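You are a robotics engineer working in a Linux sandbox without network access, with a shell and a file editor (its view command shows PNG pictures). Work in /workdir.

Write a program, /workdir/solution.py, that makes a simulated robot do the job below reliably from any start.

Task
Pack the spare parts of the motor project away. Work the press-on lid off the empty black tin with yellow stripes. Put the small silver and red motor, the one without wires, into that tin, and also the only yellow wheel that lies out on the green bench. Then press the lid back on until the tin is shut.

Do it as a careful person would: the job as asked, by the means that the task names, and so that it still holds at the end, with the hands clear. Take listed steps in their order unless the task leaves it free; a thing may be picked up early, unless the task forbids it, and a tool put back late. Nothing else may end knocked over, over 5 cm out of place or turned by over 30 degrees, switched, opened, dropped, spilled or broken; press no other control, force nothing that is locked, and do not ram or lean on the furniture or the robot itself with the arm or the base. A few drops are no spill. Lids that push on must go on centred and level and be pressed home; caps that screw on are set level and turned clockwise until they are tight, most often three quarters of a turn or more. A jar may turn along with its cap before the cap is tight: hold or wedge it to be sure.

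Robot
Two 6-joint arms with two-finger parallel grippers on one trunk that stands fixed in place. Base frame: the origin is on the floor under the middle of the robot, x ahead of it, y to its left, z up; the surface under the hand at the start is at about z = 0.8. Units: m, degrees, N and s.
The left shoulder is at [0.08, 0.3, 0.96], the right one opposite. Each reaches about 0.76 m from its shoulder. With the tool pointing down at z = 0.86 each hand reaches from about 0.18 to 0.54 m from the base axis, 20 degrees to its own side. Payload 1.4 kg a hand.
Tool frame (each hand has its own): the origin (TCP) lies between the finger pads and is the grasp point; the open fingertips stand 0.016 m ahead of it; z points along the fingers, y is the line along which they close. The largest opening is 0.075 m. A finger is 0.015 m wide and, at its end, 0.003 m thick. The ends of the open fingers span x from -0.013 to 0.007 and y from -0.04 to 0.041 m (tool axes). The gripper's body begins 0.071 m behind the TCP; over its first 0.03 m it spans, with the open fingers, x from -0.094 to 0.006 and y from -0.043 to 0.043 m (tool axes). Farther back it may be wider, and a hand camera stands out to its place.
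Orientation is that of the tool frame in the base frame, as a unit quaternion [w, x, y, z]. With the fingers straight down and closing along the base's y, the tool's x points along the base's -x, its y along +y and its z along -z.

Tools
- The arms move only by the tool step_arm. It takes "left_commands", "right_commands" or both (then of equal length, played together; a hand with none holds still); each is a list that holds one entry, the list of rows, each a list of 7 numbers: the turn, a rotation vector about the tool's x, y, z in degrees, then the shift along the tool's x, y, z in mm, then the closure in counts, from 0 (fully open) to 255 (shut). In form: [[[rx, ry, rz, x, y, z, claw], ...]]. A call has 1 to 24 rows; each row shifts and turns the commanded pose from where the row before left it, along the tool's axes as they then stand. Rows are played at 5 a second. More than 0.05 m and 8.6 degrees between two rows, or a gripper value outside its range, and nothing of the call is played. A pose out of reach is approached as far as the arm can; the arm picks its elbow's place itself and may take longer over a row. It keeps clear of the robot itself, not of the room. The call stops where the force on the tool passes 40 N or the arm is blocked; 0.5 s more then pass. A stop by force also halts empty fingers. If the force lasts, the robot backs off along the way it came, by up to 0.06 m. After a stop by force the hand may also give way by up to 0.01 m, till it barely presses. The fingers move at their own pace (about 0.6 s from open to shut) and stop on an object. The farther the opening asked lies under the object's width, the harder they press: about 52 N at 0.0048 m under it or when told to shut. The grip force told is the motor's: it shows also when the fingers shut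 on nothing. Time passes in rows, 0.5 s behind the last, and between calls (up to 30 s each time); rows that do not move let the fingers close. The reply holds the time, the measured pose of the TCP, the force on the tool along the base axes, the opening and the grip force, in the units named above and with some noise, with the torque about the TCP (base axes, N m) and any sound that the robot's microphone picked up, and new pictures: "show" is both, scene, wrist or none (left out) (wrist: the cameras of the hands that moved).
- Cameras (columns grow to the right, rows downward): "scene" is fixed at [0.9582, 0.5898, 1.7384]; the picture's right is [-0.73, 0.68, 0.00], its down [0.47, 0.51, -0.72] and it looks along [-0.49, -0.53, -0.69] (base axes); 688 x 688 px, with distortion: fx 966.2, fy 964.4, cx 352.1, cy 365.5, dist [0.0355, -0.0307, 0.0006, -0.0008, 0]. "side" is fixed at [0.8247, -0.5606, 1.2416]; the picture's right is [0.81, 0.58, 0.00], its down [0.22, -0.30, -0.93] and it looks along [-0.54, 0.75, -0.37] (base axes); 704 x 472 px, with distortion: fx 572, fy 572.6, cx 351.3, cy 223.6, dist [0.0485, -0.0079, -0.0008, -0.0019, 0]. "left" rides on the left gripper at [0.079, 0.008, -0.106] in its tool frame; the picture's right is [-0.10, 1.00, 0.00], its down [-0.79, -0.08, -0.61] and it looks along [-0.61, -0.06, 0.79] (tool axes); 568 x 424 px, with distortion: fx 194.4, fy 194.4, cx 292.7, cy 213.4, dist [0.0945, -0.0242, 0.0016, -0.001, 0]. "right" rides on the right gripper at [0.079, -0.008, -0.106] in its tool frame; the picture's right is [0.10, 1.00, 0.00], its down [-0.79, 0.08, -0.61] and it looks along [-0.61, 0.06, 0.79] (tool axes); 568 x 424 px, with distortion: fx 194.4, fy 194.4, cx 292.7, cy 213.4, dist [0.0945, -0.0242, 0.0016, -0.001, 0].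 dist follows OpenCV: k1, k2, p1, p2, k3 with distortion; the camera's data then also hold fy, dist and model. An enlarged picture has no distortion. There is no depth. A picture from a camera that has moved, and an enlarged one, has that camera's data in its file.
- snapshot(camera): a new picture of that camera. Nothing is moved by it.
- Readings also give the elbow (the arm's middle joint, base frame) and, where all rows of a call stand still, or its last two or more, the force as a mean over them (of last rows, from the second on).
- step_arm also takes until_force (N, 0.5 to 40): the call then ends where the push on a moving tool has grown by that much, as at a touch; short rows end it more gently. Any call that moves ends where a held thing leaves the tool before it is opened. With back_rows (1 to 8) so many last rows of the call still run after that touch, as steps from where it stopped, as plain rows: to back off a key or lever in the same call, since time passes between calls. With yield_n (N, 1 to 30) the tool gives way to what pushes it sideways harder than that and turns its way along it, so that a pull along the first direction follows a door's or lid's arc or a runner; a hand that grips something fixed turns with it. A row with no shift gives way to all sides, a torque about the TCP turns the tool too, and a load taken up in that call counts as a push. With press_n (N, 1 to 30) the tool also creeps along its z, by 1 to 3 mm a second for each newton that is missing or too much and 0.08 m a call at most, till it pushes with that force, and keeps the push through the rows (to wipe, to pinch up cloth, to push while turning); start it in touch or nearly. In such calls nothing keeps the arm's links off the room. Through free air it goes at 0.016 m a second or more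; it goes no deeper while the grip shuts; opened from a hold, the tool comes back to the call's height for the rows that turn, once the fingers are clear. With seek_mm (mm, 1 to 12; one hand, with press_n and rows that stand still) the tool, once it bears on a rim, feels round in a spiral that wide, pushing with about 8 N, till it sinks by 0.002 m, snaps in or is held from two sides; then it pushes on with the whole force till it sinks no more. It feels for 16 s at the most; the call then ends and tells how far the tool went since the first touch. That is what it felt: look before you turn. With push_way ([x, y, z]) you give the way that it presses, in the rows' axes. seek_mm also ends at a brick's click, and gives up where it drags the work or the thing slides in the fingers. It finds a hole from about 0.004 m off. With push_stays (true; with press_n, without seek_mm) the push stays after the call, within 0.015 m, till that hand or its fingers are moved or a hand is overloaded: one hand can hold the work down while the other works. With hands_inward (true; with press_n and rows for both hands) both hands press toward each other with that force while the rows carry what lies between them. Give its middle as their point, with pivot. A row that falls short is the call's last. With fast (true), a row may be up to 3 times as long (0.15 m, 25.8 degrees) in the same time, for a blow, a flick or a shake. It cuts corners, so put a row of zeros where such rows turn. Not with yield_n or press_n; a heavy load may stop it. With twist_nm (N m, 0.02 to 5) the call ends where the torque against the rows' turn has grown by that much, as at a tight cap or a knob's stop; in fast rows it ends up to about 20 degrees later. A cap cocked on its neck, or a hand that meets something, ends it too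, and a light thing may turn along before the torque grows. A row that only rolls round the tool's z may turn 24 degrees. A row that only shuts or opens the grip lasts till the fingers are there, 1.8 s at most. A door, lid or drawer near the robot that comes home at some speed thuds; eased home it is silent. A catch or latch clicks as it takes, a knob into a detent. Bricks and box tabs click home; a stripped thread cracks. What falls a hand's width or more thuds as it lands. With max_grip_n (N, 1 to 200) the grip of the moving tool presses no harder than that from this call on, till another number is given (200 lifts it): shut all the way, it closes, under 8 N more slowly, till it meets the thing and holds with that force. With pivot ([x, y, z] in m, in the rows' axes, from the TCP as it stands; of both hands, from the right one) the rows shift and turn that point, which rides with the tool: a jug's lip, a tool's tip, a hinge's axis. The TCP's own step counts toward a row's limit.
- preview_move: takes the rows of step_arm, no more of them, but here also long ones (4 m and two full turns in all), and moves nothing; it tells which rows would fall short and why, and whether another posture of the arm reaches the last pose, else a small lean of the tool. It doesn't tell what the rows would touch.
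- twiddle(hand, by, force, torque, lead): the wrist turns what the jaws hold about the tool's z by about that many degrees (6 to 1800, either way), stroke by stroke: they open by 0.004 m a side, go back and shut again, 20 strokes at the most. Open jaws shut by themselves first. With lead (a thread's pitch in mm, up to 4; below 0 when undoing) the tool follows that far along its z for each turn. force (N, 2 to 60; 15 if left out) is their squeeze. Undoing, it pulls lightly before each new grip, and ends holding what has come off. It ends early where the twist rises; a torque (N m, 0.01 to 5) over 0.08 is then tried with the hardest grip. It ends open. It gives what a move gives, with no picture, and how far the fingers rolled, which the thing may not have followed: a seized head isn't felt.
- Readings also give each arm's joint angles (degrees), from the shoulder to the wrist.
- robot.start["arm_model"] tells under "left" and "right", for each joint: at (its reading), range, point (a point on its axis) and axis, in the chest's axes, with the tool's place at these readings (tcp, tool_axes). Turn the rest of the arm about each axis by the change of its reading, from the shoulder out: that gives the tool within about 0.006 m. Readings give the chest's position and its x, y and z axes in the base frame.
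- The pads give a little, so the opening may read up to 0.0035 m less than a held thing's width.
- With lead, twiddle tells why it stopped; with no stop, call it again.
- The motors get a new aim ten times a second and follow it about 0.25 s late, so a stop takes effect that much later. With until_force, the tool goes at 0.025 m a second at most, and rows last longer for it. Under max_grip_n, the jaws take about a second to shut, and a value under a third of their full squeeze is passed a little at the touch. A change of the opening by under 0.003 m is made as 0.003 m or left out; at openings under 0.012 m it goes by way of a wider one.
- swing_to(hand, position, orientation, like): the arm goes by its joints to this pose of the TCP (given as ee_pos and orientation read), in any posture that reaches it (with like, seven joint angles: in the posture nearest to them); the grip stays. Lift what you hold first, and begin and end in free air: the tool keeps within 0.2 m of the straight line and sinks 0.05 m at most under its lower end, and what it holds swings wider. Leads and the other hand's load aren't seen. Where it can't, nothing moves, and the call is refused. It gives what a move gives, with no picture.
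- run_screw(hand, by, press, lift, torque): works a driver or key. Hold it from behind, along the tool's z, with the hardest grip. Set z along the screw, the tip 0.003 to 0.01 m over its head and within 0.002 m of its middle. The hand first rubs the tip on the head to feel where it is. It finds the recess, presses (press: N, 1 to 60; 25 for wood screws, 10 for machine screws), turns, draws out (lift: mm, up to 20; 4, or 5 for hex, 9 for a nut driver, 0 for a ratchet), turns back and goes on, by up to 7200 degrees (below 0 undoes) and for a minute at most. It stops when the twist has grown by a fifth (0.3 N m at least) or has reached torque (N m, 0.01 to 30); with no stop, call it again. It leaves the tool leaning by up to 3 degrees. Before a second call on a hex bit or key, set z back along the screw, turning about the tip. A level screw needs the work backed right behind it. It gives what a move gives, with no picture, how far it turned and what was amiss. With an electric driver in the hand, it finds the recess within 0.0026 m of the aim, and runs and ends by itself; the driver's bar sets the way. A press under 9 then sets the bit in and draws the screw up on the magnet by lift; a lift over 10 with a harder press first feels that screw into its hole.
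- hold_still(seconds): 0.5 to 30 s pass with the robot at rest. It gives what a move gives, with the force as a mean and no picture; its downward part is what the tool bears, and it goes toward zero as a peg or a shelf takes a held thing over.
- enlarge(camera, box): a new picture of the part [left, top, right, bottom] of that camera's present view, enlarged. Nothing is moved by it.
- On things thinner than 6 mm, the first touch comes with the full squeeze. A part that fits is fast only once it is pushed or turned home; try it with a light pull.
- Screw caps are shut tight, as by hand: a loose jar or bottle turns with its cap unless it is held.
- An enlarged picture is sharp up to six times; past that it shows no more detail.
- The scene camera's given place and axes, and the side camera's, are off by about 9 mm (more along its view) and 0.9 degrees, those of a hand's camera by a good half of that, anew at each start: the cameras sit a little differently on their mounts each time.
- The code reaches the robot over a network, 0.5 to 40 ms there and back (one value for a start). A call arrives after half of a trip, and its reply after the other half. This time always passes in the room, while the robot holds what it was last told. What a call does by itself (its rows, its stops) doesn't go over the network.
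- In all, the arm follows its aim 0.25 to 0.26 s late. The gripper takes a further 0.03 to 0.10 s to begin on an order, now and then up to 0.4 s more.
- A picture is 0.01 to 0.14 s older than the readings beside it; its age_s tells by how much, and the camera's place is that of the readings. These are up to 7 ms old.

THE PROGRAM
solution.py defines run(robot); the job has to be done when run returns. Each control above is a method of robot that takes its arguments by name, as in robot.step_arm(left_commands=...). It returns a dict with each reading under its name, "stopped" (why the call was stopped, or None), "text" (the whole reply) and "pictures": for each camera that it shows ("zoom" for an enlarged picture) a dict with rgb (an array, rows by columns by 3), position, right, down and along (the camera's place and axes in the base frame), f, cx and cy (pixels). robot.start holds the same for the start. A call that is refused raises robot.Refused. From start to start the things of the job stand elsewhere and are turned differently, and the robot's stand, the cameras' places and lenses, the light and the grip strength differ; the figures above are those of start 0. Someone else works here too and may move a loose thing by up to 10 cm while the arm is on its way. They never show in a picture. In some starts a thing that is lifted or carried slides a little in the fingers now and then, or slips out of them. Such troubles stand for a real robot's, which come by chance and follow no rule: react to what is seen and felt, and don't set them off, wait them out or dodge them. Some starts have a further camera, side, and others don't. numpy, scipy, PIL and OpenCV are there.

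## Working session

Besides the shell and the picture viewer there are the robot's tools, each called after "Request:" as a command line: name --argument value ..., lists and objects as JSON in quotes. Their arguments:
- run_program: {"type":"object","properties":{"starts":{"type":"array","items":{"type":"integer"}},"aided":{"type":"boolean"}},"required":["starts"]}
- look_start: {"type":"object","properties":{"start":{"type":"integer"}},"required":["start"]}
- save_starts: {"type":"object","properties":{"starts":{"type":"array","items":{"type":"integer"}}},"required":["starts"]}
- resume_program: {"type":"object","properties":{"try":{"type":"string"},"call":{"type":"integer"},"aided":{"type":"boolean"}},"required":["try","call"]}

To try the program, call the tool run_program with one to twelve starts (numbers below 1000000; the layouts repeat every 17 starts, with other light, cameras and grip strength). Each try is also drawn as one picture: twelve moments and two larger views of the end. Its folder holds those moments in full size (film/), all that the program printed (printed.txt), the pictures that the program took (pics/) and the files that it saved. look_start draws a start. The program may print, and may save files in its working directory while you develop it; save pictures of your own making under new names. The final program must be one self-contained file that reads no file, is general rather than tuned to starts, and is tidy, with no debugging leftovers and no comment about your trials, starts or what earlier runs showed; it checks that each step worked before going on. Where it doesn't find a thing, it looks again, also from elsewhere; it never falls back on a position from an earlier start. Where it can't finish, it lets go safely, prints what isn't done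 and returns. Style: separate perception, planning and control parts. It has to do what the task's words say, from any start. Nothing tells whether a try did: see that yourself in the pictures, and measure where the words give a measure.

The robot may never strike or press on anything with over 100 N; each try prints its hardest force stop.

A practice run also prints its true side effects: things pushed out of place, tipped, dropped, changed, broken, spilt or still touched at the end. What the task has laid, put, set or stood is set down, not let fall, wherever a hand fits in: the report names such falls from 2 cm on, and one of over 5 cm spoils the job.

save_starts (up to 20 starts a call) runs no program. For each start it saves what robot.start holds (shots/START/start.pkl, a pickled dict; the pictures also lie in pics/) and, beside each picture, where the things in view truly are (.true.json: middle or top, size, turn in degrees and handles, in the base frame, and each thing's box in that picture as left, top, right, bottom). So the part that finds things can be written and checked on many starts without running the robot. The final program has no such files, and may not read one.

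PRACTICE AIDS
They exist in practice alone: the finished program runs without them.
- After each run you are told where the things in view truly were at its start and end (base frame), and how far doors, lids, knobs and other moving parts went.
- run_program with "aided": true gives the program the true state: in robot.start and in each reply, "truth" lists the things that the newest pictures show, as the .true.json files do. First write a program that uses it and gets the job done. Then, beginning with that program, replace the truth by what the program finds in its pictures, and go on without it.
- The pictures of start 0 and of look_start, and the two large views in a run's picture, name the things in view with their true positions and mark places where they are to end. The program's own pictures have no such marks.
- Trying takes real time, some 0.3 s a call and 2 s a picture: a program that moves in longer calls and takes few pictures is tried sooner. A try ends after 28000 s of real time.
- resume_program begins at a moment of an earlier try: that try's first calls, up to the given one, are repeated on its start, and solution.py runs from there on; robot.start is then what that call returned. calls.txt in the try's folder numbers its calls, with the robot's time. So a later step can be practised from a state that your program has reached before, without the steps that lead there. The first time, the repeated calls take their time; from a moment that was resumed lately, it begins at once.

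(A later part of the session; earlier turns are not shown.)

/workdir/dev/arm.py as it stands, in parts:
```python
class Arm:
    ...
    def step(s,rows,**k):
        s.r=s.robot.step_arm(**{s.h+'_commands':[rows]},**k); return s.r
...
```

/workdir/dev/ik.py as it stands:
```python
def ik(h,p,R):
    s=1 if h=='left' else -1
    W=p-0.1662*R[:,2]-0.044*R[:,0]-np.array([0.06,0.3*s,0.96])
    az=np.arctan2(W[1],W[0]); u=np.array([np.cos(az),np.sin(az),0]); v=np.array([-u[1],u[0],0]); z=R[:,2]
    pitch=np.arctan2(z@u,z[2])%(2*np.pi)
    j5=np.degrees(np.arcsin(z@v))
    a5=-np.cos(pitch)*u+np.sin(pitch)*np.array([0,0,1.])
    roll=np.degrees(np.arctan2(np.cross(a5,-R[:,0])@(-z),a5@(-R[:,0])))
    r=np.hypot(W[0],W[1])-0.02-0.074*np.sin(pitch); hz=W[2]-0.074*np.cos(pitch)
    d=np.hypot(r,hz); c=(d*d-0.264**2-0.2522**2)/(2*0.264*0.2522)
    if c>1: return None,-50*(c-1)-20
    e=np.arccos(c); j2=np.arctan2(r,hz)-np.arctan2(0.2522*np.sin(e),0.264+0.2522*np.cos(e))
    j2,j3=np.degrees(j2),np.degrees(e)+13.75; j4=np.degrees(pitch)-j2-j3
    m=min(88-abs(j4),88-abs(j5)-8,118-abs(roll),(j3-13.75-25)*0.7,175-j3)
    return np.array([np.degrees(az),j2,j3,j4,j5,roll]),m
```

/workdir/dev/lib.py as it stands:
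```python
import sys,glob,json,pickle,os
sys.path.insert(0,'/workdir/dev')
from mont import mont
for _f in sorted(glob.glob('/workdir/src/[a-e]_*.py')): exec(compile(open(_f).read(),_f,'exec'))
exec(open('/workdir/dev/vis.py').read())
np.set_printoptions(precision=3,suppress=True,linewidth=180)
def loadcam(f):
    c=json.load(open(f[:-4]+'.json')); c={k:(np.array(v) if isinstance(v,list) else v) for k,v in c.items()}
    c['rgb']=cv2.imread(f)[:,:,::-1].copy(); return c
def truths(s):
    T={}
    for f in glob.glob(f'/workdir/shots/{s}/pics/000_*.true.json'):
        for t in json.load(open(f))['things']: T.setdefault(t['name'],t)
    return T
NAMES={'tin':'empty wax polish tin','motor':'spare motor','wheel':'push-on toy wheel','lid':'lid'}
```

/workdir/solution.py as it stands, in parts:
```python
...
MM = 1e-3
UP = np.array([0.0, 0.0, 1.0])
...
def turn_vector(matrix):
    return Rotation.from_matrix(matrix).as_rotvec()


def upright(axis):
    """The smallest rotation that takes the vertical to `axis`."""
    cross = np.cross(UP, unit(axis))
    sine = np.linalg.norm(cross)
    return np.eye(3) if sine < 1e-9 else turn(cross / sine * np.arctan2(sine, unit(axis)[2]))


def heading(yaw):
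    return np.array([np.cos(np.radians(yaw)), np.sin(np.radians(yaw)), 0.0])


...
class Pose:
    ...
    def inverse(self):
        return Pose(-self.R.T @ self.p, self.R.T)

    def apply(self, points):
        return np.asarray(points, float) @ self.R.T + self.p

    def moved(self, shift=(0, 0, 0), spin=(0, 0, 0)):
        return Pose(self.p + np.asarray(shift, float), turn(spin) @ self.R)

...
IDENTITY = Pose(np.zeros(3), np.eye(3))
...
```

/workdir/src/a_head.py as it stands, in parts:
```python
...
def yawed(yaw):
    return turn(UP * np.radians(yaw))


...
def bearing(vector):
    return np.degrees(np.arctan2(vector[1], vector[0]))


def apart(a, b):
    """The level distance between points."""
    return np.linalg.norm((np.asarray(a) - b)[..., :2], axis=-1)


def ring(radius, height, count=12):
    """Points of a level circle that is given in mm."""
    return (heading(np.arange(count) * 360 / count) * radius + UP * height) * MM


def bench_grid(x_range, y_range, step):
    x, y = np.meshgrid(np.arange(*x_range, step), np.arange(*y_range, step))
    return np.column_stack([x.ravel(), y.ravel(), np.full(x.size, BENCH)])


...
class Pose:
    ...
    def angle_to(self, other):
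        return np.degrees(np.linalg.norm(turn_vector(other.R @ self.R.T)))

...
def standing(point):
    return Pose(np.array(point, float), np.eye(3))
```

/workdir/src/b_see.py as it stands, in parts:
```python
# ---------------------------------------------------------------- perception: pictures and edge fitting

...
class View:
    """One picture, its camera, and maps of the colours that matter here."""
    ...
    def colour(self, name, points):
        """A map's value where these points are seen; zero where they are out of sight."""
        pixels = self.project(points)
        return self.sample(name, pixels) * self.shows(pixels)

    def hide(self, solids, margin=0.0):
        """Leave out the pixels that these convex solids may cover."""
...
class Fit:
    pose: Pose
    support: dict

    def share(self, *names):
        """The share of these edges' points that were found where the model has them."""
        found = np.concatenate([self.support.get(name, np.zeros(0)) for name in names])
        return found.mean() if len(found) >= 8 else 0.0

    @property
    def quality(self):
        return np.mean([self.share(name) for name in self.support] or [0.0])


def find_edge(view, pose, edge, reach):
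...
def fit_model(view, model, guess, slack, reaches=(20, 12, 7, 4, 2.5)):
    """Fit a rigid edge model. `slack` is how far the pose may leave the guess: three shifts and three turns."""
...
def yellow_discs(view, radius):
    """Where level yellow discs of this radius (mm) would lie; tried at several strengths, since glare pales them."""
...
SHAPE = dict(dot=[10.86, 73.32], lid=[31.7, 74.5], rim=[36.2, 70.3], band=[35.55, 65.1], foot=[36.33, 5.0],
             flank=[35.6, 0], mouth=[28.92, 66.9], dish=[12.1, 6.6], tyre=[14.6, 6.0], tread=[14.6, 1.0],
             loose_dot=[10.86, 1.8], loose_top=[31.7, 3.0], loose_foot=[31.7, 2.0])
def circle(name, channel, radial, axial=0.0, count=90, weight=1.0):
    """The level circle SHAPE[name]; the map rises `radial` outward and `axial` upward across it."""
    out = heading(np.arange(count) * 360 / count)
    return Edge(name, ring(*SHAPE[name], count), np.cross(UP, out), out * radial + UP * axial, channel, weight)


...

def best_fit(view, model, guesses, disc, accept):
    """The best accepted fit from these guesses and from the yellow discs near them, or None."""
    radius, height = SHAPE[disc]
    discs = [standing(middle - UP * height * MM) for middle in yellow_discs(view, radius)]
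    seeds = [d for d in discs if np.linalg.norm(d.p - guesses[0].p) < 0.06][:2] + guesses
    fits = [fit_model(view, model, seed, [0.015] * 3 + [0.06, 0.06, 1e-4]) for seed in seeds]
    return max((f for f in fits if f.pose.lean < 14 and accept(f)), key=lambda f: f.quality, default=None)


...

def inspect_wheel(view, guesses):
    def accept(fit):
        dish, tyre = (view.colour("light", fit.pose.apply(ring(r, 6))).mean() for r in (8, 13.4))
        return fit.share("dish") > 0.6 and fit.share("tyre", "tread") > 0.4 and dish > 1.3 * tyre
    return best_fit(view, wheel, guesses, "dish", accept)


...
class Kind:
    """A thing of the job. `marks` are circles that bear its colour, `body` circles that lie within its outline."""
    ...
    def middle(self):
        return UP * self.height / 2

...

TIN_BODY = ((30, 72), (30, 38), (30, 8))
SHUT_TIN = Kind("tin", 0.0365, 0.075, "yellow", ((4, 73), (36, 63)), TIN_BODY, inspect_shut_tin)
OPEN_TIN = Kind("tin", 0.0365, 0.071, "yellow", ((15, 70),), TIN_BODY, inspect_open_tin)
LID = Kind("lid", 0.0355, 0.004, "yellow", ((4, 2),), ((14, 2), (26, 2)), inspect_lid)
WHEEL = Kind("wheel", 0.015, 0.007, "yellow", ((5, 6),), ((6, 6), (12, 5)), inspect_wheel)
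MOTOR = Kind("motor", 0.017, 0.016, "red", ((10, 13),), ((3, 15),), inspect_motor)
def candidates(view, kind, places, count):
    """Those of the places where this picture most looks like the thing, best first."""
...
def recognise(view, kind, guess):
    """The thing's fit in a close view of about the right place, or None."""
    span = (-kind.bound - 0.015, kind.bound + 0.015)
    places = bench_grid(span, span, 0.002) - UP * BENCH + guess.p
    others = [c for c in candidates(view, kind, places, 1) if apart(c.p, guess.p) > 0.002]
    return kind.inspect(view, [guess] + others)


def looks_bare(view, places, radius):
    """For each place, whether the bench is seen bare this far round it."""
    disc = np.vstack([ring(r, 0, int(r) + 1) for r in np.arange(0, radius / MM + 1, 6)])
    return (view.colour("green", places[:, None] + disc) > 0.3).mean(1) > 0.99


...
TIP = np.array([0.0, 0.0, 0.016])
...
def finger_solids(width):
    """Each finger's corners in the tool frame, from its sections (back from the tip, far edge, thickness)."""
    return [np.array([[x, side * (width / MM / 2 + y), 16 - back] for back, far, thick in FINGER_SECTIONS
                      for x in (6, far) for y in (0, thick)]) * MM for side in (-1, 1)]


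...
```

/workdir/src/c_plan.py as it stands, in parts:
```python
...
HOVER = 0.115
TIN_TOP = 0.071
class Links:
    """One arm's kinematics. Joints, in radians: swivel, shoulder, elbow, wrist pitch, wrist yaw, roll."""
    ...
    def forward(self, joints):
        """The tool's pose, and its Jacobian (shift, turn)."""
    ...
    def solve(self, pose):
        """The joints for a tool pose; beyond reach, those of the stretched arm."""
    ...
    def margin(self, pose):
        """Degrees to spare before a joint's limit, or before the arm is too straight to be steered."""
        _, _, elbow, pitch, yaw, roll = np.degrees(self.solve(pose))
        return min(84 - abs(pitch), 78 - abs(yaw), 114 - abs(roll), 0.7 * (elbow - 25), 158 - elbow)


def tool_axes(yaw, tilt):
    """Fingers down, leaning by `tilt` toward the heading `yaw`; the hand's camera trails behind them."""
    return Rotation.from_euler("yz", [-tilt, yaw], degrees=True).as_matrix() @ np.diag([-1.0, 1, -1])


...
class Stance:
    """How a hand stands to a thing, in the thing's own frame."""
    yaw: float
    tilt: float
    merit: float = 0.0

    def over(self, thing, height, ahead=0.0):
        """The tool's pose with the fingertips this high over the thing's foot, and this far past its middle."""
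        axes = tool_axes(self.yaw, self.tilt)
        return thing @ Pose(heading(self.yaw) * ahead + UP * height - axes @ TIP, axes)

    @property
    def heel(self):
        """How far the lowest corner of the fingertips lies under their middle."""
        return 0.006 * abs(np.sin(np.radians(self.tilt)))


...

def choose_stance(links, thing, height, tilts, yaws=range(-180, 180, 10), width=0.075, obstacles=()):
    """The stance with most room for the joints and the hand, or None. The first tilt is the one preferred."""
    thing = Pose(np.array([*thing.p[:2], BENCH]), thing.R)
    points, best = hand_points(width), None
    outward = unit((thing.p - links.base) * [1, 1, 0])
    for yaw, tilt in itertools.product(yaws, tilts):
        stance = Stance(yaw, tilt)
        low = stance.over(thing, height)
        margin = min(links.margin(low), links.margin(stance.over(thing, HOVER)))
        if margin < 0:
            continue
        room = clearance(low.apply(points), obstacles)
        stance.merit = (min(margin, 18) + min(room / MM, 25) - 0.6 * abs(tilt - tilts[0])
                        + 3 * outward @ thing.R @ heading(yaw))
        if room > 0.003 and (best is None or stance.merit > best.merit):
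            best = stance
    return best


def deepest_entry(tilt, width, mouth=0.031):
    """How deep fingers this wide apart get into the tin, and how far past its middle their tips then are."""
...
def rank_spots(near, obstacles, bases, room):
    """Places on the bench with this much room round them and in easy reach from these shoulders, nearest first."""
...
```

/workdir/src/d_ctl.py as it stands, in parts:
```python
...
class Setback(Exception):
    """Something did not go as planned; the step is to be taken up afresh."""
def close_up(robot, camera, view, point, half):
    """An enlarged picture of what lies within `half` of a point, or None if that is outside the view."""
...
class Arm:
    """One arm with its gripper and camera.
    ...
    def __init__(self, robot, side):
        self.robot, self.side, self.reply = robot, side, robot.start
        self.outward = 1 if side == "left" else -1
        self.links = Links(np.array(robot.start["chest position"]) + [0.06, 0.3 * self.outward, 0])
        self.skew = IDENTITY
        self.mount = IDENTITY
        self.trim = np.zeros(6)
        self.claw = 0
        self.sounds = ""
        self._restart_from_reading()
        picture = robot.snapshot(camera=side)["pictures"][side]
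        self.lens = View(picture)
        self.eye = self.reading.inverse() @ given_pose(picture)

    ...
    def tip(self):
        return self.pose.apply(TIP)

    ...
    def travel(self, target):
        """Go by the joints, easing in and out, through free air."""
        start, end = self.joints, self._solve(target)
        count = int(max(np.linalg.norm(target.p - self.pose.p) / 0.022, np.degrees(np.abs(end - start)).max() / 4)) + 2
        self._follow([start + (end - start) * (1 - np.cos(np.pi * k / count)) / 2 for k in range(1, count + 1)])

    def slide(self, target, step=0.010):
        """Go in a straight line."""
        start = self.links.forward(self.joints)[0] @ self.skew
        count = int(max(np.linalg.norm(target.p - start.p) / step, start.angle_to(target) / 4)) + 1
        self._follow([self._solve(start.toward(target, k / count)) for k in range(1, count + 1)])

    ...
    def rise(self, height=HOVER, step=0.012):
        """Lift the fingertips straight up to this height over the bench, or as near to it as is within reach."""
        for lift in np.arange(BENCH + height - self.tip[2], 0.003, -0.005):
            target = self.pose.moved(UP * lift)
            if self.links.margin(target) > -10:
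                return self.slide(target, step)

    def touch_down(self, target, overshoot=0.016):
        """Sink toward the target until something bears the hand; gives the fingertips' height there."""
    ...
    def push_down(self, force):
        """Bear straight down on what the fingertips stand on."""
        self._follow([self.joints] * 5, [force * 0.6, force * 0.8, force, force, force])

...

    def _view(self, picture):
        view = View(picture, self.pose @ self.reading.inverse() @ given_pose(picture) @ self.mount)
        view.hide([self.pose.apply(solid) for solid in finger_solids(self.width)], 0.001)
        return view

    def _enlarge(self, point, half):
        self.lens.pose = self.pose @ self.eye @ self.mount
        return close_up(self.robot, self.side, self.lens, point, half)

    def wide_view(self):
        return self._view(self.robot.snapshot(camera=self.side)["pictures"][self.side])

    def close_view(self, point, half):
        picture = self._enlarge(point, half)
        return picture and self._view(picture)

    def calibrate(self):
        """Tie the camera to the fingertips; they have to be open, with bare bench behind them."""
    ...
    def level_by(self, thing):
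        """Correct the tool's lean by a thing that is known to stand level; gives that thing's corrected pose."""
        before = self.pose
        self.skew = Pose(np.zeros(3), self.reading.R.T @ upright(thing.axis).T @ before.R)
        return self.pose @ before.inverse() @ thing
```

```bash
cd /workdir/src; python3 - <<'E'
s=open('b_see.py').read()
a=s.index('def best_fit('); b=s.index('def inspect_wheel')
s=s[:a]+'''def lid_dot(_eye):
    return [circle("dot", "warm", -1, count=60)]


def fits_from(view, model, guesses, disc, lean=0.06):
    """Fits that start from the yellow discs near the first guess and from the guesses, best first."""
    radius, height = SHAPE[disc]
    discs = [Pose(middle - guesses[0].axis * height * MM, guesses[0].R) for middle in yellow_discs(view, radius)]
    seeds = [d for d in discs if np.linalg.norm(d.p - guesses[0].p) < 0.06][:2] + guesses
    fits = [fit_model(view, model, seed, [0.015] * 3 + [lean, lean, 1e-4]) for seed in seeds]
    return sorted((f for f in fits if f.pose.angle_to(guesses[0]) < 4 * np.degrees(lean)), key=lambda f: -f.quality)


def inspect_tin(view, guesses):
    """The tin: shut, open (its fit then has a "mouth"), or with the lid lying askew on it (with an "offset")."""
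    for fit in fits_from(view, shut_tin, guesses, "dot"):
        if fit.share("dot") > 0.7 and fit.share("rim") > 0.45 and fit.share("band", "flank") > 0.3:
            return fit
    for fit in fits_from(view, open_tin, guesses, "mouth"):
        hidden = len(fit.support.get("mouth", ())) < 25
        if fit.share("rim") > 0.45 and (fit.share("mouth") > 0.5 or hidden and fit.share("band") > 0.5):
            return fit
    for dot in fits_from(view, lid_dot, guesses, "dot", 0.02)[:1]:
        for body in fits_from(view, tin_body, guesses + [dot.pose], "dot")[:1]:
            offset = dot.pose.p - body.pose.p
            if dot.share("dot") > 0.7 and body.share("band") > 0.5 and np.linalg.norm(offset) < 0.03:
                return Fit(body.pose, {**body.support, **dot.support}, offset * [1, 1, 0])
    return None


def inspect_lid(view, guesses):
    fits = fits_from(view, loose_lid, guesses, "loose_dot", 0.1)
    return next((f for f in fits if f.share("loose_dot") > 0.6 and f.share("loose_top", "loose_foot") > 0.3), None)


'''+s[b:]
s=s.replace('''    def accept(fit):
        dish, tyre = (view.colour("light", fit.pose.apply(ring(r, 6))).mean() for r in (8, 13.4))
        return fit.share("dish") > 0.6 and fit.share("tyre", "tread") > 0.4 and dish > 1.3 * tyre
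    return best_fit(view, wheel, guesses, "dish", accept)''','''    for fit in fits_from(view, wheel, guesses, "dish"):
        dish, tyre = (view.colour("light", fit.pose.apply(ring(r, 6))).mean() for r in (8, 13.4))
        if fit.share("dish") > 0.6 and fit.share("tyre", "tread") > 0.4 and dish > 1.3 * tyre:
            return fit
    return None''')
s=s.replace('''    support: dict

    def share''','''    support: dict
    offset: np.ndarray = None

    def share''')
a=s.index('TIN_BODY = '); b=s.index('LID = Kind')
s=s[:a]+'TIN = Kind("tin", 0.0365, 0.075, "yellow", ((4, 72), (36, 63)), ((30, 72), (30, 38), (30, 8)), inspect_tin)\n'+s[b:]
open('b_see.py','w').write(s)
s=open('c_plan.py').read()
s=s.replace('''    tilt: float
    merit: float = 0.0

    def over(self, thing, height, ahead=0.0):
        """The tool's pose with the fingertips this high over the thing's foot, and this far past its middle."""
        axes = tool_axes(self.yaw, self.tilt)
        return thing @ Pose(heading(self.yaw) * ahead + UP * height - axes @ TIP, axes)''','''    tilt: float
    ahead: float = 0.0
    merit: float = 0.0

    def over(self, thing, height):
        """The tool's pose with the fingertips this high over the thing's foot, and `ahead` of its middle."""
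        axes = tool_axes(self.yaw, self.tilt)
        return thing @ Pose(heading(self.yaw) * self.ahead + UP * height - axes @ TIP, axes)''')
s=s.replace("width=0.075, obstacles=()):","width=0.075, obstacles=(), ahead=0.0):").replace("Stance(yaw, tilt)","Stance(yaw, tilt, ahead)")
s=s.replace("    thing = Pose(np.array([*thing.p[:2], BENCH]), thing.R)\n","    thing = on_bench(thing)\n")
s=s.replace('''def tool_axes(''','''def on_bench(thing):
    return Pose(np.array([*thing.p[:2], BENCH]), thing.R)


def tool_axes(''')
open('c_plan.py','w').write(s)
s=open('d_ctl.py').read()
s=s.replace('''        self.sounds = ""
''','''        self.sounds = ""
        self.load, self.load_pose = None, IDENTITY
''')
s=s.replace('''        view.hide([self.pose.apply(solid) for solid in finger_solids(self.width)], 0.001)
        return view
''','''        view.hide([self.pose.apply(solid) for solid in finger_solids(self.width)], 0.001)
        return view

    def hide_load(self, view):
        if self.load:
            radius, height = self.load.radius / MM, self.load.height / MM
            view.hide([(self.pose @ self.load_pose).apply(np.vstack([ring(radius, -2, 24), ring(radius, height, 24)]))])
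''')
open('d_ctl.py','w').write(s)
E
cat > e_job.py <<'E'
# ---------------------------------------------------------------- the job

@dataclass(frozen=True)
class Grip:
    """How a thing is taken off the bench: the opening, the squeeze, the widths that mean it is held."""
    opening: float
    force: float
    widths: tuple
    tilts: tuple
    yaws: tuple
    play: float


ANY_YAW = tuple(range(-180, 180, 10))
GRIPS = {
    LID: Grip(0.075, 25, (0.065, 0.074), (20, 14, 26, 32), ANY_YAW, 0.0015),
    MOTOR: Grip(0.046, 30, (0.013, 0.026), (20, 10, 0, 30, -10, 38, -20, -30), (0, 180), 0.003),
    WHEEL: Grip(0.050, 25, (0.022, 0.033), (20, 10, 0, 30, -10, 38, -20), ANY_YAW, 0.002),
}
ENTRY_TILTS = (23, 28, 33, 38)
WORK_AREA = bench_grid((0.20, 0.70), (-0.48, 0.48), 0.003)
LOOKOUTS = ((0.42, 0.10), (0.42, 0.34), (0.32, 0.12), (0.48, 0.22))


class Job:
    def __init__(self, robot):
        self.robot = robot
        self.arms = [Arm(robot, "left"), Arm(robot, "right")]
        self.fixed_cameras = [name for name in ("scene", "side") if name in robot.start["pictures"]]
        self.known = {}
        self.tin_fit = None
        self.parked = set()
        self.pry_height = 0.0685

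    # -- finding things

    def spot(self, kind, wide, enlarge, places, count):
        """The thing's fit among the likeliest places of a wide view, or None."""
        for guess in candidates(wide, kind, places, count):
            close = enlarge(guess.p + kind.middle, kind.bound + 0.015)
            fit = close and recognise(close, kind, guess)
            log_fit(kind, close, guess, fit)  #D
            if fit and abs(fit.pose.p[2] - BENCH) < 0.03:
                return fit
        return None

    def spot_from_afar(self, kind, camera, count):
        wide = View(self.robot.snapshot(camera=camera)["pictures"][camera])
        return self.spot(kind, wide, lambda point, half: View(close_up(self.robot, camera, wide, point, half)), WORK_AREA, count)

    def spot_by_hand(self, kind, arm, count, places=WORK_AREA):
        return self.spot(kind, arm.wide_view(), arm.close_view, places, count)

    def glance(self, kind):
        """Look for a thing with every camera, as they stand."""
        for count in (1, 3):
            fits = itertools.chain((self.spot_from_afar(kind, name, count) for name in self.fixed_cameras),
                                   (self.spot_by_hand(kind, arm, count) for arm in self.arms))
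            fit = next(filter(None, fits), None)
            if fit:
                return self.note(kind, fit)
        return None

    def find(self, kind):
        """Where a thing was last seen; if that is not known, search for it, also from other places."""
        if kind in self.known or self.glance(kind):
            return self.known[kind]
        for (x, y), arm in itertools.product(LOOKOUTS, self.arms):
            place = standing([x, y * arm.outward, BENCH])
            self.hover(arm, Stance(bearing(place.p - arm.links.base), 10).over(place, HOVER + 0.02))
            if self.glance(kind):
                return self.known[kind]
        raise Setback(f"the {kind.name} is nowhere to be seen")

    def note(self, kind, fit):
        if kind is TIN:
            self.tin_fit = fit
        self.known[kind] = Pose(fit.pose.p, fit.pose.R if kind is MOTOR else np.eye(3))
        return self.known[kind]

    @property
    def tin_is_open(self):
        return "dot" not in self.tin_fit.support

    def look(self, arm, kind, floor=None):
        """Measure a thing with a hand's camera. `floor` is the bench's height, if the hand has felt it."""
        guess = self.known.pop(kind)
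        view = arm.close_view(guess.p + kind.middle, kind.bound + 0.012)
        if view:
            arm.hide_load(view)
        fit = view and recognise(view, kind, guess)
        log_fit(kind, view, guess, fit, arm)  #D
        fit = fit or self.spot_by_hand(kind, arm, 2, WORK_AREA[apart(WORK_AREA, guess.p) < 0.16])
        if not fit:
            raise Setback(f"the {kind.name} is not where it was")
        if floor is not None:
            eye, top = arm.camera, UP * kind.height * 0.8
            sight = fit.pose.p + top - eye
            fit.pose.p = eye + sight * (floor + top[2] - eye[2]) / sight[2] - top
        elif kind is not MOTOR:
            fit.pose = arm.level_by(fit.pose)
        return self.note(kind, fit)

    def obstacles(self, but=None):
        return [(kind, pose) for kind, pose in self.known.items() if kind is not but]

    # -- bringing a hand to a thing

    def park(self, arm):
        if arm not in self.parked:
            arm.rise()
            arm.travel(Stance(-25 * arm.outward, 0).over(standing([0.33, 0.37 * arm.outward, BENCH]), HOVER + 0.03))
            self.parked.add(arm)

    def hover(self, arm, pose):
        for other in self.arms:
            if other is not arm:
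                self.park(other)
        self.parked.discard(arm)
        arm.rise()
        arm.travel(pose)

    def engage(self, kind, plan):
        """Bring a hand over a thing, following it if it has been moved; `plan` picks the arm and its stance."""
        for _ in range(4):
            thing = on_bench(self.find(kind))
            arm, stance = plan(thing)
            dbg("engage", kind.name, arm.side, stance, thing.p)  #D
            self.hover(arm, stance.over(thing, HOVER))
            seen = self.look(arm, kind)
            if apart(seen.p, thing.p) < 0.025 and seen.angle_to(thing) < 20:
                return arm, stance
        raise Setback(f"the {kind.name} keeps moving")

    def best_stance(self, arms, name, *args, **options):
        stances = [(arm, choose_stance(arm.links, *args, **options)) for arm in arms]
        stances = [(arm, stance) for arm, stance in stances if stance]
        if not stances:
            raise Setback(f"the {name} is out of reach")
        return max(stances, key=lambda pair: pair[1].merit)

    def line_up(self, arm, kind, aim, tolerance):
        """Go to aim(thing), and look and correct until the hand is seen to be there."""
        for _ in range(4):
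            arm.place(aim(self.known[kind]), tolerance)
            target = aim(self.look(arm, kind))
            error = target.apply(TIP) - arm.tip
            dbg("  line_up", kind.name, "h %.1f" % ((arm.tip[2] - self.known[kind].p[2]) / MM), "err", error / MM, "ang %.1f" % arm.pose.angle_to(target))  #D
            if apart(error, 0) > 0.02:
                raise Setback(f"the {kind.name} has moved")
            if kind is MOTOR or np.linalg.norm(error) < 2.5 * tolerance and arm.pose.angle_to(target) < 1.5:
                return

    # -- taking and laying down

    def holder(self, kind):
        """The arm that holds this thing, if one still does."""
        for arm in self.arms:
            if arm.load is kind:
                low, high = GRIPS[kind].widths
                if low < arm.width < high:
                    return arm
                arm.load = None
        return None

    def check_held(self, kind):
        if not self.holder(kind):
            raise Setback(f"the {kind.name} is not in the hand")

    def entry_stance(self, arm, tin):
        return choose_stance(arm.links, tin, 0.035, ENTRY_TILTS)

    def fetch(self, kind):
        """Take a thing off the bench, with a hand that also reaches the tin if there is one."""
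        grip = GRIPS[kind]

        def plan(thing):
            options = dict(yaws=grip.yaws, width=grip.opening, obstacles=self.obstacles(kind))
            able = [arm for arm in self.arms if choose_stance(arm.links, thing, 0.002, grip.tilts, **options)]
            fully = [arm for arm in able if self.entry_stance(arm, tin)]
            return self.best_stance(fully or able, kind.name, thing, 0.002, grip.tilts, **options)

        tin = self.find(TIN)
        arm, stance = self.engage(kind, plan)
        stance.ahead = 0.003 * np.sign(stance.tilt)
        arm.grip(grip.opening)
        self.line_up(arm, kind, lambda thing: stance.over(thing, 0.050), 0.003)
        self.line_up(arm, kind, lambda thing: stance.over(thing, kind.height + 0.008), grip.play / 2)
        start = 0.010 if kind is MOTOR else 0.003
        for _ in range(4):
            floor = arm.touch_down(stance.over(self.known[kind], stance.heel + start), start + 0.018) - stance.heel
            dbg("  floor", "%.1f" % ((floor - self.known[kind].p[2]) / MM))  #D
            error = stance.over(self.look(arm, kind, floor), 0).apply(TIP) - arm.tip
            dbg("  at bench", kind.name, error @ arm.pose.R[:, 1] / MM, apart(error, 0) / MM)  #D
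            if apart(error, 0) > 0.02:
                raise Setback(f"the {kind.name} has moved")
            if abs(error @ arm.pose.R[:, 1]) < 1.5 * grip.play and apart(error, 0) < 0.003:
                break
            arm.slide(arm.pose.moved(UP * 0.006))
            arm.place(stance.over(self.known[kind], stance.heel + 0.006), grip.play / 2)
            start = 0.002
        arm.grip(0, grip.force)
        arm.load, arm.load_pose = kind, arm.pose.inverse() @ self.known.pop(kind)
        dbg("  gripped", kind.name, arm.width)  #D
        self.check_held(kind)
        arm.rise()
        self.check_held(kind)
        return arm

    def lay_down(self, arm, shared=False):
        """Set what the hand holds down on bare bench; `shared` means that both hands should reach it there."""
        kind, grip = arm.load, GRIPS[arm.load]
        bases = [a.links.base for a in (self.arms if shared else [arm])]
        spots = rank_spots(arm.tip, self.obstacles(), bases, kind.radius + 0.06)
        yaws = (0, -20, 20) if shared else ANY_YAW
        for _ in range(6):
            bare = looks_bare(arm.wide_view(), spots, kind.radius + 0.015)
            dbg("  spots", len(spots), bare.sum())  #D
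            spot = stance = None
            for spot in map(standing, spots[np.argsort(~bare, kind="stable")][:12]):
                stance = choose_stance(arm.links, spot, 0.002, grip.tilts[:4], yaws, grip.opening, self.obstacles())
                if stance:
                    break
            if not stance:
                break
            self.hover(arm, stance.over(spot, HOVER))
            if looks_bare(arm.wide_view(), spot.p[None], kind.radius + 0.012)[0]:
                arm.place(stance.over(spot, 0.022), 0.003)
                floor = arm.touch_down(stance.over(spot, 0.020), 0.045) - stance.heel
                self.check_held(kind)
                arm.grip(grip.opening)
                laid = arm.pose @ arm.load_pose
                self.known[kind] = Pose(np.array([*laid.p[:2], floor]), yawed(bearing(laid.R[:, 0])) if kind is MOTOR else np.eye(3))
                arm.load = None
                arm.rise(0.05, 0.006)
                self.look(arm, kind)
                return
            spots = spots[apart(spots, spot.p) > 0.05]
        raise Setback(f"no bare place was found for the {kind.name}")

    # -- the steps

    def engage_tin(self, arms):
        return self.engage(TIN, lambda tin: self.best_stance(arms, "tin", tin, TIN_TOP, GRIPS[LID].tilts))

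    def pry_lid(self, arm, stance):
        """Wedge the fingertips into the seam under the lid until it comes off; the grip's width tells where they are."""
        def aim(height):
            offset = self.tin_fit.offset
            return lambda tin: stance.over(tin if offset is None else tin.moved(offset), height)

        arm.grip(0.075)
        self.line_up(arm, TIN, aim(0.094), 0.002)
        self.line_up(arm, TIN, aim(0.081), 0.0008)
        for _ in range(12):
            self.line_up(arm, TIN, aim(self.pry_height), 0.0005)
            tin, grasp = self.known[TIN], arm.pose
            arm.sounds = ""
            arm.grip(0.063)
            width = arm.width
            dbg("  pry", "%.1f" % (self.pry_height / MM), "seen %.1f" % ((grasp.apply(TIP)[2] - tin.p[2]) / MM), width, arm.sounds)  #D
            if width > 0.066 and (width < 0.0703 or "pop" in arm.sounds):
                arm.load, arm.load_pose = LID, grasp.inverse() @ tin.moved(UP * TIN_TOP)
                arm.slide(grasp.moved(UP * 0.016), 0.004)
                self.check_held(LID)
                if "pop" in arm.sounds or self.look(arm, TIN).p[2] < tin.p[2] + 0.006:
                    arm.rise()
                    self.check_held(LID)
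                    return
                arm.load, self.known[TIN] = None, tin
                arm.slide(grasp, 0.004)
            arm.grip(0.075)
            self.pry_height += 0.0008 if width > 0.0694 else -0.0011
        raise Setback("the lid does not come off")

    def open_tin(self):
        if not self.holder(LID):
            arm, stance = self.engage_tin(self.arms)
            if self.tin_is_open:
                return
            self.pry_lid(arm, stance)
            self.look(arm, TIN)
        self.lay_down(self.holder(LID))

    def stow(self, kind):
        arm = self.holder(kind) or self.fetch(kind)
        if not self.entry_stance(arm, self.find(TIN)):
            self.lay_down(arm, shared=True)
            arm = self.fetch(kind)
        _, stance = self.engage(TIN, lambda tin: self.best_stance([arm], "tin", tin, 0.035, ENTRY_TILTS))
        self.line_up(arm, TIN, lambda tin: stance.over(tin, TIN_TOP + 0.022), 0.0012)
        if not self.tin_is_open:
            raise Setback("the tin is not open")
        self.check_held(kind)
        opening = arm.width + 0.006
        depth, stance.ahead = deepest_entry(stance.tilt, opening)
        above = arm.pose
        arm.slide(stance.over(self.known[TIN], TIN_TOP - depth), 0.005)
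        dbg("  in tin", depth, stance.ahead, self.known[TIN].inverse().apply(arm.tip) / MM, arm.width)  #D
        self.check_held(kind)
        arm.grip(opening)
        arm.load = None
        dbg("  released", arm.width, arm.sounds)  #D
        arm.slide(above, 0.006)
        arm.rise()

    def seat_lid(self, arm):
        """Lay the held lid on the tin, centred and level."""
        def aim(gap):
            def pose(tin):
                lid = stance.over(tin, TIN_TOP) @ arm.load_pose
                return Pose(tin.p + UP * (TIN_TOP + gap), upright(lid.axis).T @ lid.R) @ arm.load_pose.inverse()
            return pose

        def measure_lid():
            guess = arm.pose @ arm.load_pose
            view = arm.close_view(guess.p, 0.040)
            fit = inspect_lid(view, [guess])
            log_fit(LID, view, guess, fit, arm)  #D
            if fit:
                arm.load_pose = arm.pose.inverse() @ fit.pose
            dbg("  lid in hand", fit and arm.load_pose.p / MM, fit and fit.pose.lean)  #D

        measure_lid()
        _, stance = self.engage_tin([arm])
        measure_lid()
        self.line_up(arm, TIN, aim(0.030), 0.001)
        self.line_up(arm, TIN, aim(0.018), 0.0005)
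        measure_lid()
        arm.place(aim(0.006)(self.known[TIN]), 0.0004)
        arm.sounds = ""
        arm.touch_down(aim(0.004)(self.known[TIN]))
        dbg("  seated", self.known[TIN].inverse().apply((arm.pose @ arm.load_pose).p) / MM, arm.width)  #D
        self.check_held(LID)
        arm.grip(0.075)
        arm.load = None
        arm.rise(TIN_TOP + 0.025, 0.005)
        return stance

    def press_lid(self, arm, stance):
        """Press the lid's middle with the shut fingertips, ever harder, until it snaps home."""
        stance.ahead = 0.004
        self.look(arm, TIN)
        dbg("  before press", self.tin_fit.offset)  #D
        arm.grip(0, 30)
        arm.place(stance.over(self.known[TIN], TIN_TOP + 0.013), 0.001)
        arm.touch_down(stance.over(self.known[TIN], TIN_TOP + 0.009))
        for force in (12, 18, 24, 30, 35):
            arm.push_down(force)
            dbg("  press", force, arm.sounds)  #D
            if "snap" in arm.sounds:
                break
        arm.push_down(0)
        arm.rise(TIN_TOP + 0.03)
        arm.grip(0.075)

    def shut_tin(self):
        arm = self.holder(LID)
        if not arm:
            self.find(TIN)
            if self.tin_is_open:
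                arm = self.fetch(LID)
            else:
                arm, stance = self.engage_tin(self.arms)
                self.pry_lid(arm, stance)
        stance = self.seat_lid(arm)
        self.press_lid(arm, stance)
        self.look(arm, TIN)
        if "snap" not in arm.sounds or self.tin_is_open or self.tin_fit.offset is not None:
            raise Setback("the lid has not snapped home")

    # -- the course of the job

    def prepare(self):
        for arm in self.arms:
            for _ in range(4):
                if arm.calibrate():
                    break
                arm.travel(arm.pose.moved([0.02, 0, 0.02]))
        for arm in self.arms:
            self.park(arm)
        for kind in (TIN, MOTOR, WHEEL):
            self.glance(kind)

    def recover(self):
        """Get the hands free and up, keeping hold of what they carry."""
        for kind in GRIPS:
            self.holder(kind)
        for arm in self.arms:
            if arm.load is None and arm.width > 0.06:
                arm.grip(0.075)
            arm.rise()
            if arm.load is None:
                arm.grip(0.075)

    def persist(self, step, tries=6):
        for _ in range(tries):
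            try:
                step()
                return True
            except (Setback, self.robot.Refused) as setback:
                print(f"Setback: {setback}")
                try:
                    self.recover()
                except (Setback, self.robot.Refused) as further:
                    print(f"Setback: {further}")
        return False

    def clear_hands(self):
        for arm in self.arms:
            if arm.load and self.holder(arm.load):
                self.lay_down(arm)
            self.park(arm)

    def do(self):
        steps = [("getting ready", self.prepare),
                 ("taking the lid off", self.open_tin),
                 ("putting the motor in", lambda: self.stow(MOTOR)),
                 ("putting the wheel in", lambda: self.stow(WHEEL)),
                 ("pressing the lid on", self.shut_tin)]
        while steps and self.persist(steps[0][1]):
            dbg("DONE", steps[0][0])  #D
            steps.pop(0)
        self.persist(self.clear_hands)
        print("Not done: " + ", ".join(name for name, _ in steps) if steps else "The parts are packed and the tin is shut.")


def run(robot):
    robot = Spy(robot)  #D
    Job(robot).do()
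    finish()  #D
E
python3 - <<'E'
s=open('/workdir/src/d_ctl.py').read()
s=s.replace('''    def _view(self, picture):''','''    @property
    def camera(self):
        return (self.pose @ self.eye @ self.mount).p

    def _view(self, picture):''')
open('/workdir/src/d_ctl.py','w').write(s)
E
cat > /workdir/dev/debug.py <<'E'
import pickle
np.set_printoptions(precision=2, suppress=True, linewidth=200)
STATS, LOG, SPY = [], [], {"n": 0, "truth": {}, "t": 0, "pic": None}
class Spy:
    def __init__(s, r): s._r = r; s.start = r.start; s.Refused = r.Refused
    def __getattr__(s, name):
        def call(**k):
            SPY["n"] += 1
            r = getattr(s._r, name)(**k)
            SPY["t"] = r.get("time_s", SPY["t"])
            for c in r.get("pictures", {}): SPY["pic"] = "%03d_%s" % (SPY["n"], c)
            for t in r.get("truth", []): SPY["truth"][t["name"]] = t
            return r
        return call
def dbg(*a): print("[%d]" % SPY["n"], *a)
def log_fit(kind, view, guess, fit, arm=None):
    if not view: return
    tp = lambda p: (p.p.copy(), p.R.copy())
    sh = fit and {n: round(float(fit.share(n)), 2) for n in fit.support}
    LOG.append(dict(pic=SPY["pic"], kind=kind.name, cam=tp(view.pose), guess=tp(guess), fit=fit and tp(fit.pose), share=sh,
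                    hidden=np.packbits(view.hidden), tool=arm and tp(arm.pose), side=arm and arm.side, load=arm and arm.load and arm.load.name,
                    skew=arm and turn_vector(arm.skew.R), truth={k: v for k, v in SPY["truth"].items() if k in ("lid", "empty wax polish tin", "spare motor", "push-on toy wheel")}))
    dbg("    see", kind.name, SPY["pic"], fit and fit.pose.p / MM, fit and "lean %.1f" % fit.pose.lean, sh and " ".join("%s %d" % (k, v * 100) for k, v in sh.items()))
def finish():
    pickle.dump(LOG, open("log.pkl", "wb"))
    S = np.array(STATS or [(0, 0, 0)])
    print("calls", SPY["n"], "t", SPY["t"], "looks", len(LOG), "place: n", len(S), "iters %.1f" % S[:, 0].mean(), "unsettled", int((S[:, 1] > S[:, 2]).sum()))
    print("." * 900)
E
cat > /workdir/dev/build.py <<'E'
import glob,sys,re
parts=[open(f).read() for f in sorted(glob.glob('/workdir/src/[a-e]_*.py'))]
src=''.join(parts)
if 'final' in sys.argv:
    src=''.join(l for l in src.splitlines(True) if not l.rstrip().endswith('#D'))
else:
    src+='\n\n'+open('/workdir/dev/debug.py').read()
    for a in sys.argv[1:]: src+='\n'+open(a).read()
open('/workdir/solution.py','w').write(src); compile(src,'s','exec'); print(len(src.splitlines()),'lines')
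E
cd /workdir; python3 dev/build.py; cd dev; python3 - <<'E'
from lib import *
import time
exec(open('ik.py').read())
L=Links([0.06,0.3,0.96]); rng=np.random.default_rng(0)
for i in range(3):
    P=Stance(rng.uniform(-100,40),rng.uniform(-10,30)).over(standing([0.4,0.1,0.8]),0.05)
    q=L.solve(P); F,J=L.forward(q); print(np.degrees(q),ik('left',P.p,P.R)[0],np.abs(F.p-P.p).max(),F.angle_to(P),L.margin(P))
    d=rng.normal(size=6)*1e-5; G=L.forward(q+d)[0]; print(np.abs(J@d-np.r_[G.p-F.p,turn_vector(G.R@F.R.T)]).max())
for t in (23,28,33,38): print(t,deepest_entry(t,0.025),deepest_entry(t,0.034),deepest_entry(t,0.025,0.034),deepest_entry(t,0.034,0.034))
R=Links([0.06,-0.3,0.96])
f=lambda s: s and (s.yaw,s.tilt,round(s.merit))
for s in range(17):
    T=truths(s); P={k:standing([*T[NAMES[k.name]]['centre'][:2],0.8]) for k in (TIN,MOTOR,WHEEL)}; P[MOTOR].R=yawed(90); t0=time.time()
    o=[]
    for k in (MOTOR,WHEEL):
        g=GRIPS[k]; o.append([f(choose_stance(A,P[k],0.002,g.tilts,g.yaws,g.opening,[(TIN,P[TIN])])) for A in (L,R)])
    print(s,'lid',[f(choose_stance(A,P[TIN],TIN_TOP,GRIPS[LID].tilts)) for A in (L,R)],'entry',[f(choose_stance(A,P[TIN],0.035,ENTRY_TILTS)) for A in (L,R)],o,round(time.time()-t0,1))
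E
```

```text
1382 lines
[-28.624  39.302  63.877  76.067   0.242  17.797] [-28.624  39.302  77.627  62.317   0.242  17.797] 2.220446049250313e-16 1.0886514100370922e-14 7.93319566989058
1.7430229742351853e-11
[-31.305  15.889 101.519  35.385   3.404   6.588] [-31.305  15.889 115.269  21.635   3.404   6.588] 5.551115123125783e-17 1.2524052316783564e-14 48.61510229038847
1.1393793360167984e-10
[-29.761  29.357  78.991  64.191   8.984  50.019] [-29.761  29.357  92.741  50.441   8.984  50.019] 1.3877787807814457e-17 1.111257023859925e-14 19.808696342543215
8.21549340355822e-11
23 (np.float64(0.035999999999999976), np.float64(0.004)) (np.float64(0.02799999999999997), np.float64(0.004)) (np.float64(0.04099999999999998), np.float64(0.005000000000000001)) (np.float64(0.033999999999999975), np.float64(0.005000000000000001))
28 (np.float64(0.033999999999999975), np.float64(0.008)) (np.float64(0.02699999999999997), np.float64(0.006999999999999999)) (np.float64(0.03899999999999998), np.float64(0.008)) (np.float64(0.033999999999999975), np.float64(0.008))
33 (np.float64(0.02999999999999997), np.float64(0.008)) (np.float64(0.024999999999999967), np.float64(0.008)) (np.float64(0.032999999999999974), np.float64(0.008)) (np.float64(0.02799999999999997), np.float64(0.008))
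38 (np.float64(0.025999999999999968), np.float64(0.008)) (np.float64(0.020999999999999963), np.float64(0.008)) (np.float64(0.02899999999999997), np.float64(0.008)) (np.float64(0.023999999999999966), np.float64(0.008))
0 lid [(-40, 26, 42), (40, 26, 42)] entry [(-40, 23, 46), (40, 28, 43)] [[None, (180, -30, -5)], [(-20, 30, 40), None]] 0.4
1 lid [(-40, 26, 42), (40, 20, 46)] entry [(-40, 23, 44), (40, 23, 46)] [[None, (0, 38, 19)], [(0, 30, 40), None]] 0.4
2 lid [(-20, 20, 46), None] entry [(-20, 23, 46), None] [[None, (0, 38, 29)], [(-20, 38, 35), (60, 38, 4)]] 0.3
3 lid [(-20, 20, 46), (50, 32, 27)] entry [(-20, 23, 46), (50, 38, 37)] [[(180, 38, 34), (0, 30, 35)], [(0, 20, 46), None]] 0.3
4 lid [(-40, 20, 46), (50, 26, 42)] entry [(-40, 23, 46), (50, 23, 46)] [[(180, 38, 4), (0, 20, 34)], [(-20, 20, 46), (30, 38, 16)]] 0.3
5 lid [(-20, 20, 46), (50, 32, 27)] entry [(-20, 23, 46), (50, 38, 37)] [[(180, 38, 34), (0, 30, 35)], [(-20, 20, 38), None]] 0.3
6 lid [(-50, 26, 42), (40, 20, 46)] entry [(-50, 23, 46), (40, 23, 46)] [[None, (0, 38, 13)], [(-20, 20, 41), None]] 0.4
7 lid [(-40, 20, 43), (40, 26, 42)] entry [(-40, 23, 46), (40, 23, 45)] [[None, (0, 38, 19)], [(-20, 20, 46), None]] 0.4
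8 lid [(-30, 20, 46), (40, 32, 39)] entry [(-30, 23, 46), (40, 33, 40)] [[None, (0, 38, 32)], [(-20, 20, 46), (60, 38, 35)]] 0.3
9 lid [(-30, 20, 46), (50, 26, 42)] entry [(-30, 23, 46), (50, 23, 45)] [[None, (0, 38, 29)], [(0, 20, 46), None]] 0.4
10 lid [(-20, 20, 46), (50, 32, 24)] entry [(-20, 23, 46), (50, 38, 35)] [[None, (0, 38, 19)], [(-10, 20, 42), None]] 0.4
11 lid [(-40, 26, 42), (40, 20, 43)] entry [(-40, 23, 45), (40, 23, 46)] [[None, (0, 38, 26)], [(-20, 20, 46), (50, 38, 31)]] 0.4
12 lid [(-20, 20, 46), (60, 32, 32)] entry [(-20, 23, 46), (60, 38, 37)] [[(180, 30, 35), (0, 30, 37)], [(-10, 30, 37), (20, 38, 32)]] 0.4
13 lid [(-40, 20, 46), (50, 20, 43)] entry [(-40, 23, 46), (50, 23, 46)] [[None, (0, 38, 29)], [(-10, 20, 46), None]] 0.5
14 lid [(-30, 20, 46), (50, 26, 42)] entry [(-30, 23, 46), (50, 23, 44)] [[None, (0, 38, 19)], [(-10, 20, 46), None]] 0.3
15 lid [(-30, 26, 42), (40, 32, 37)] entry [(-30, 23, 46), (40, 33, 40)] [[None, (0, 30, 35)], [(0, 20, 46), None]] 0.4
16 lid [(-30, 20, 43), (40, 32, 28)] entry [(-30, 23, 46), (40, 38, 37)] [[None, (0, 38, 29)], [(-30, 30, 38), (50, 38, 31)]] 0.4
```

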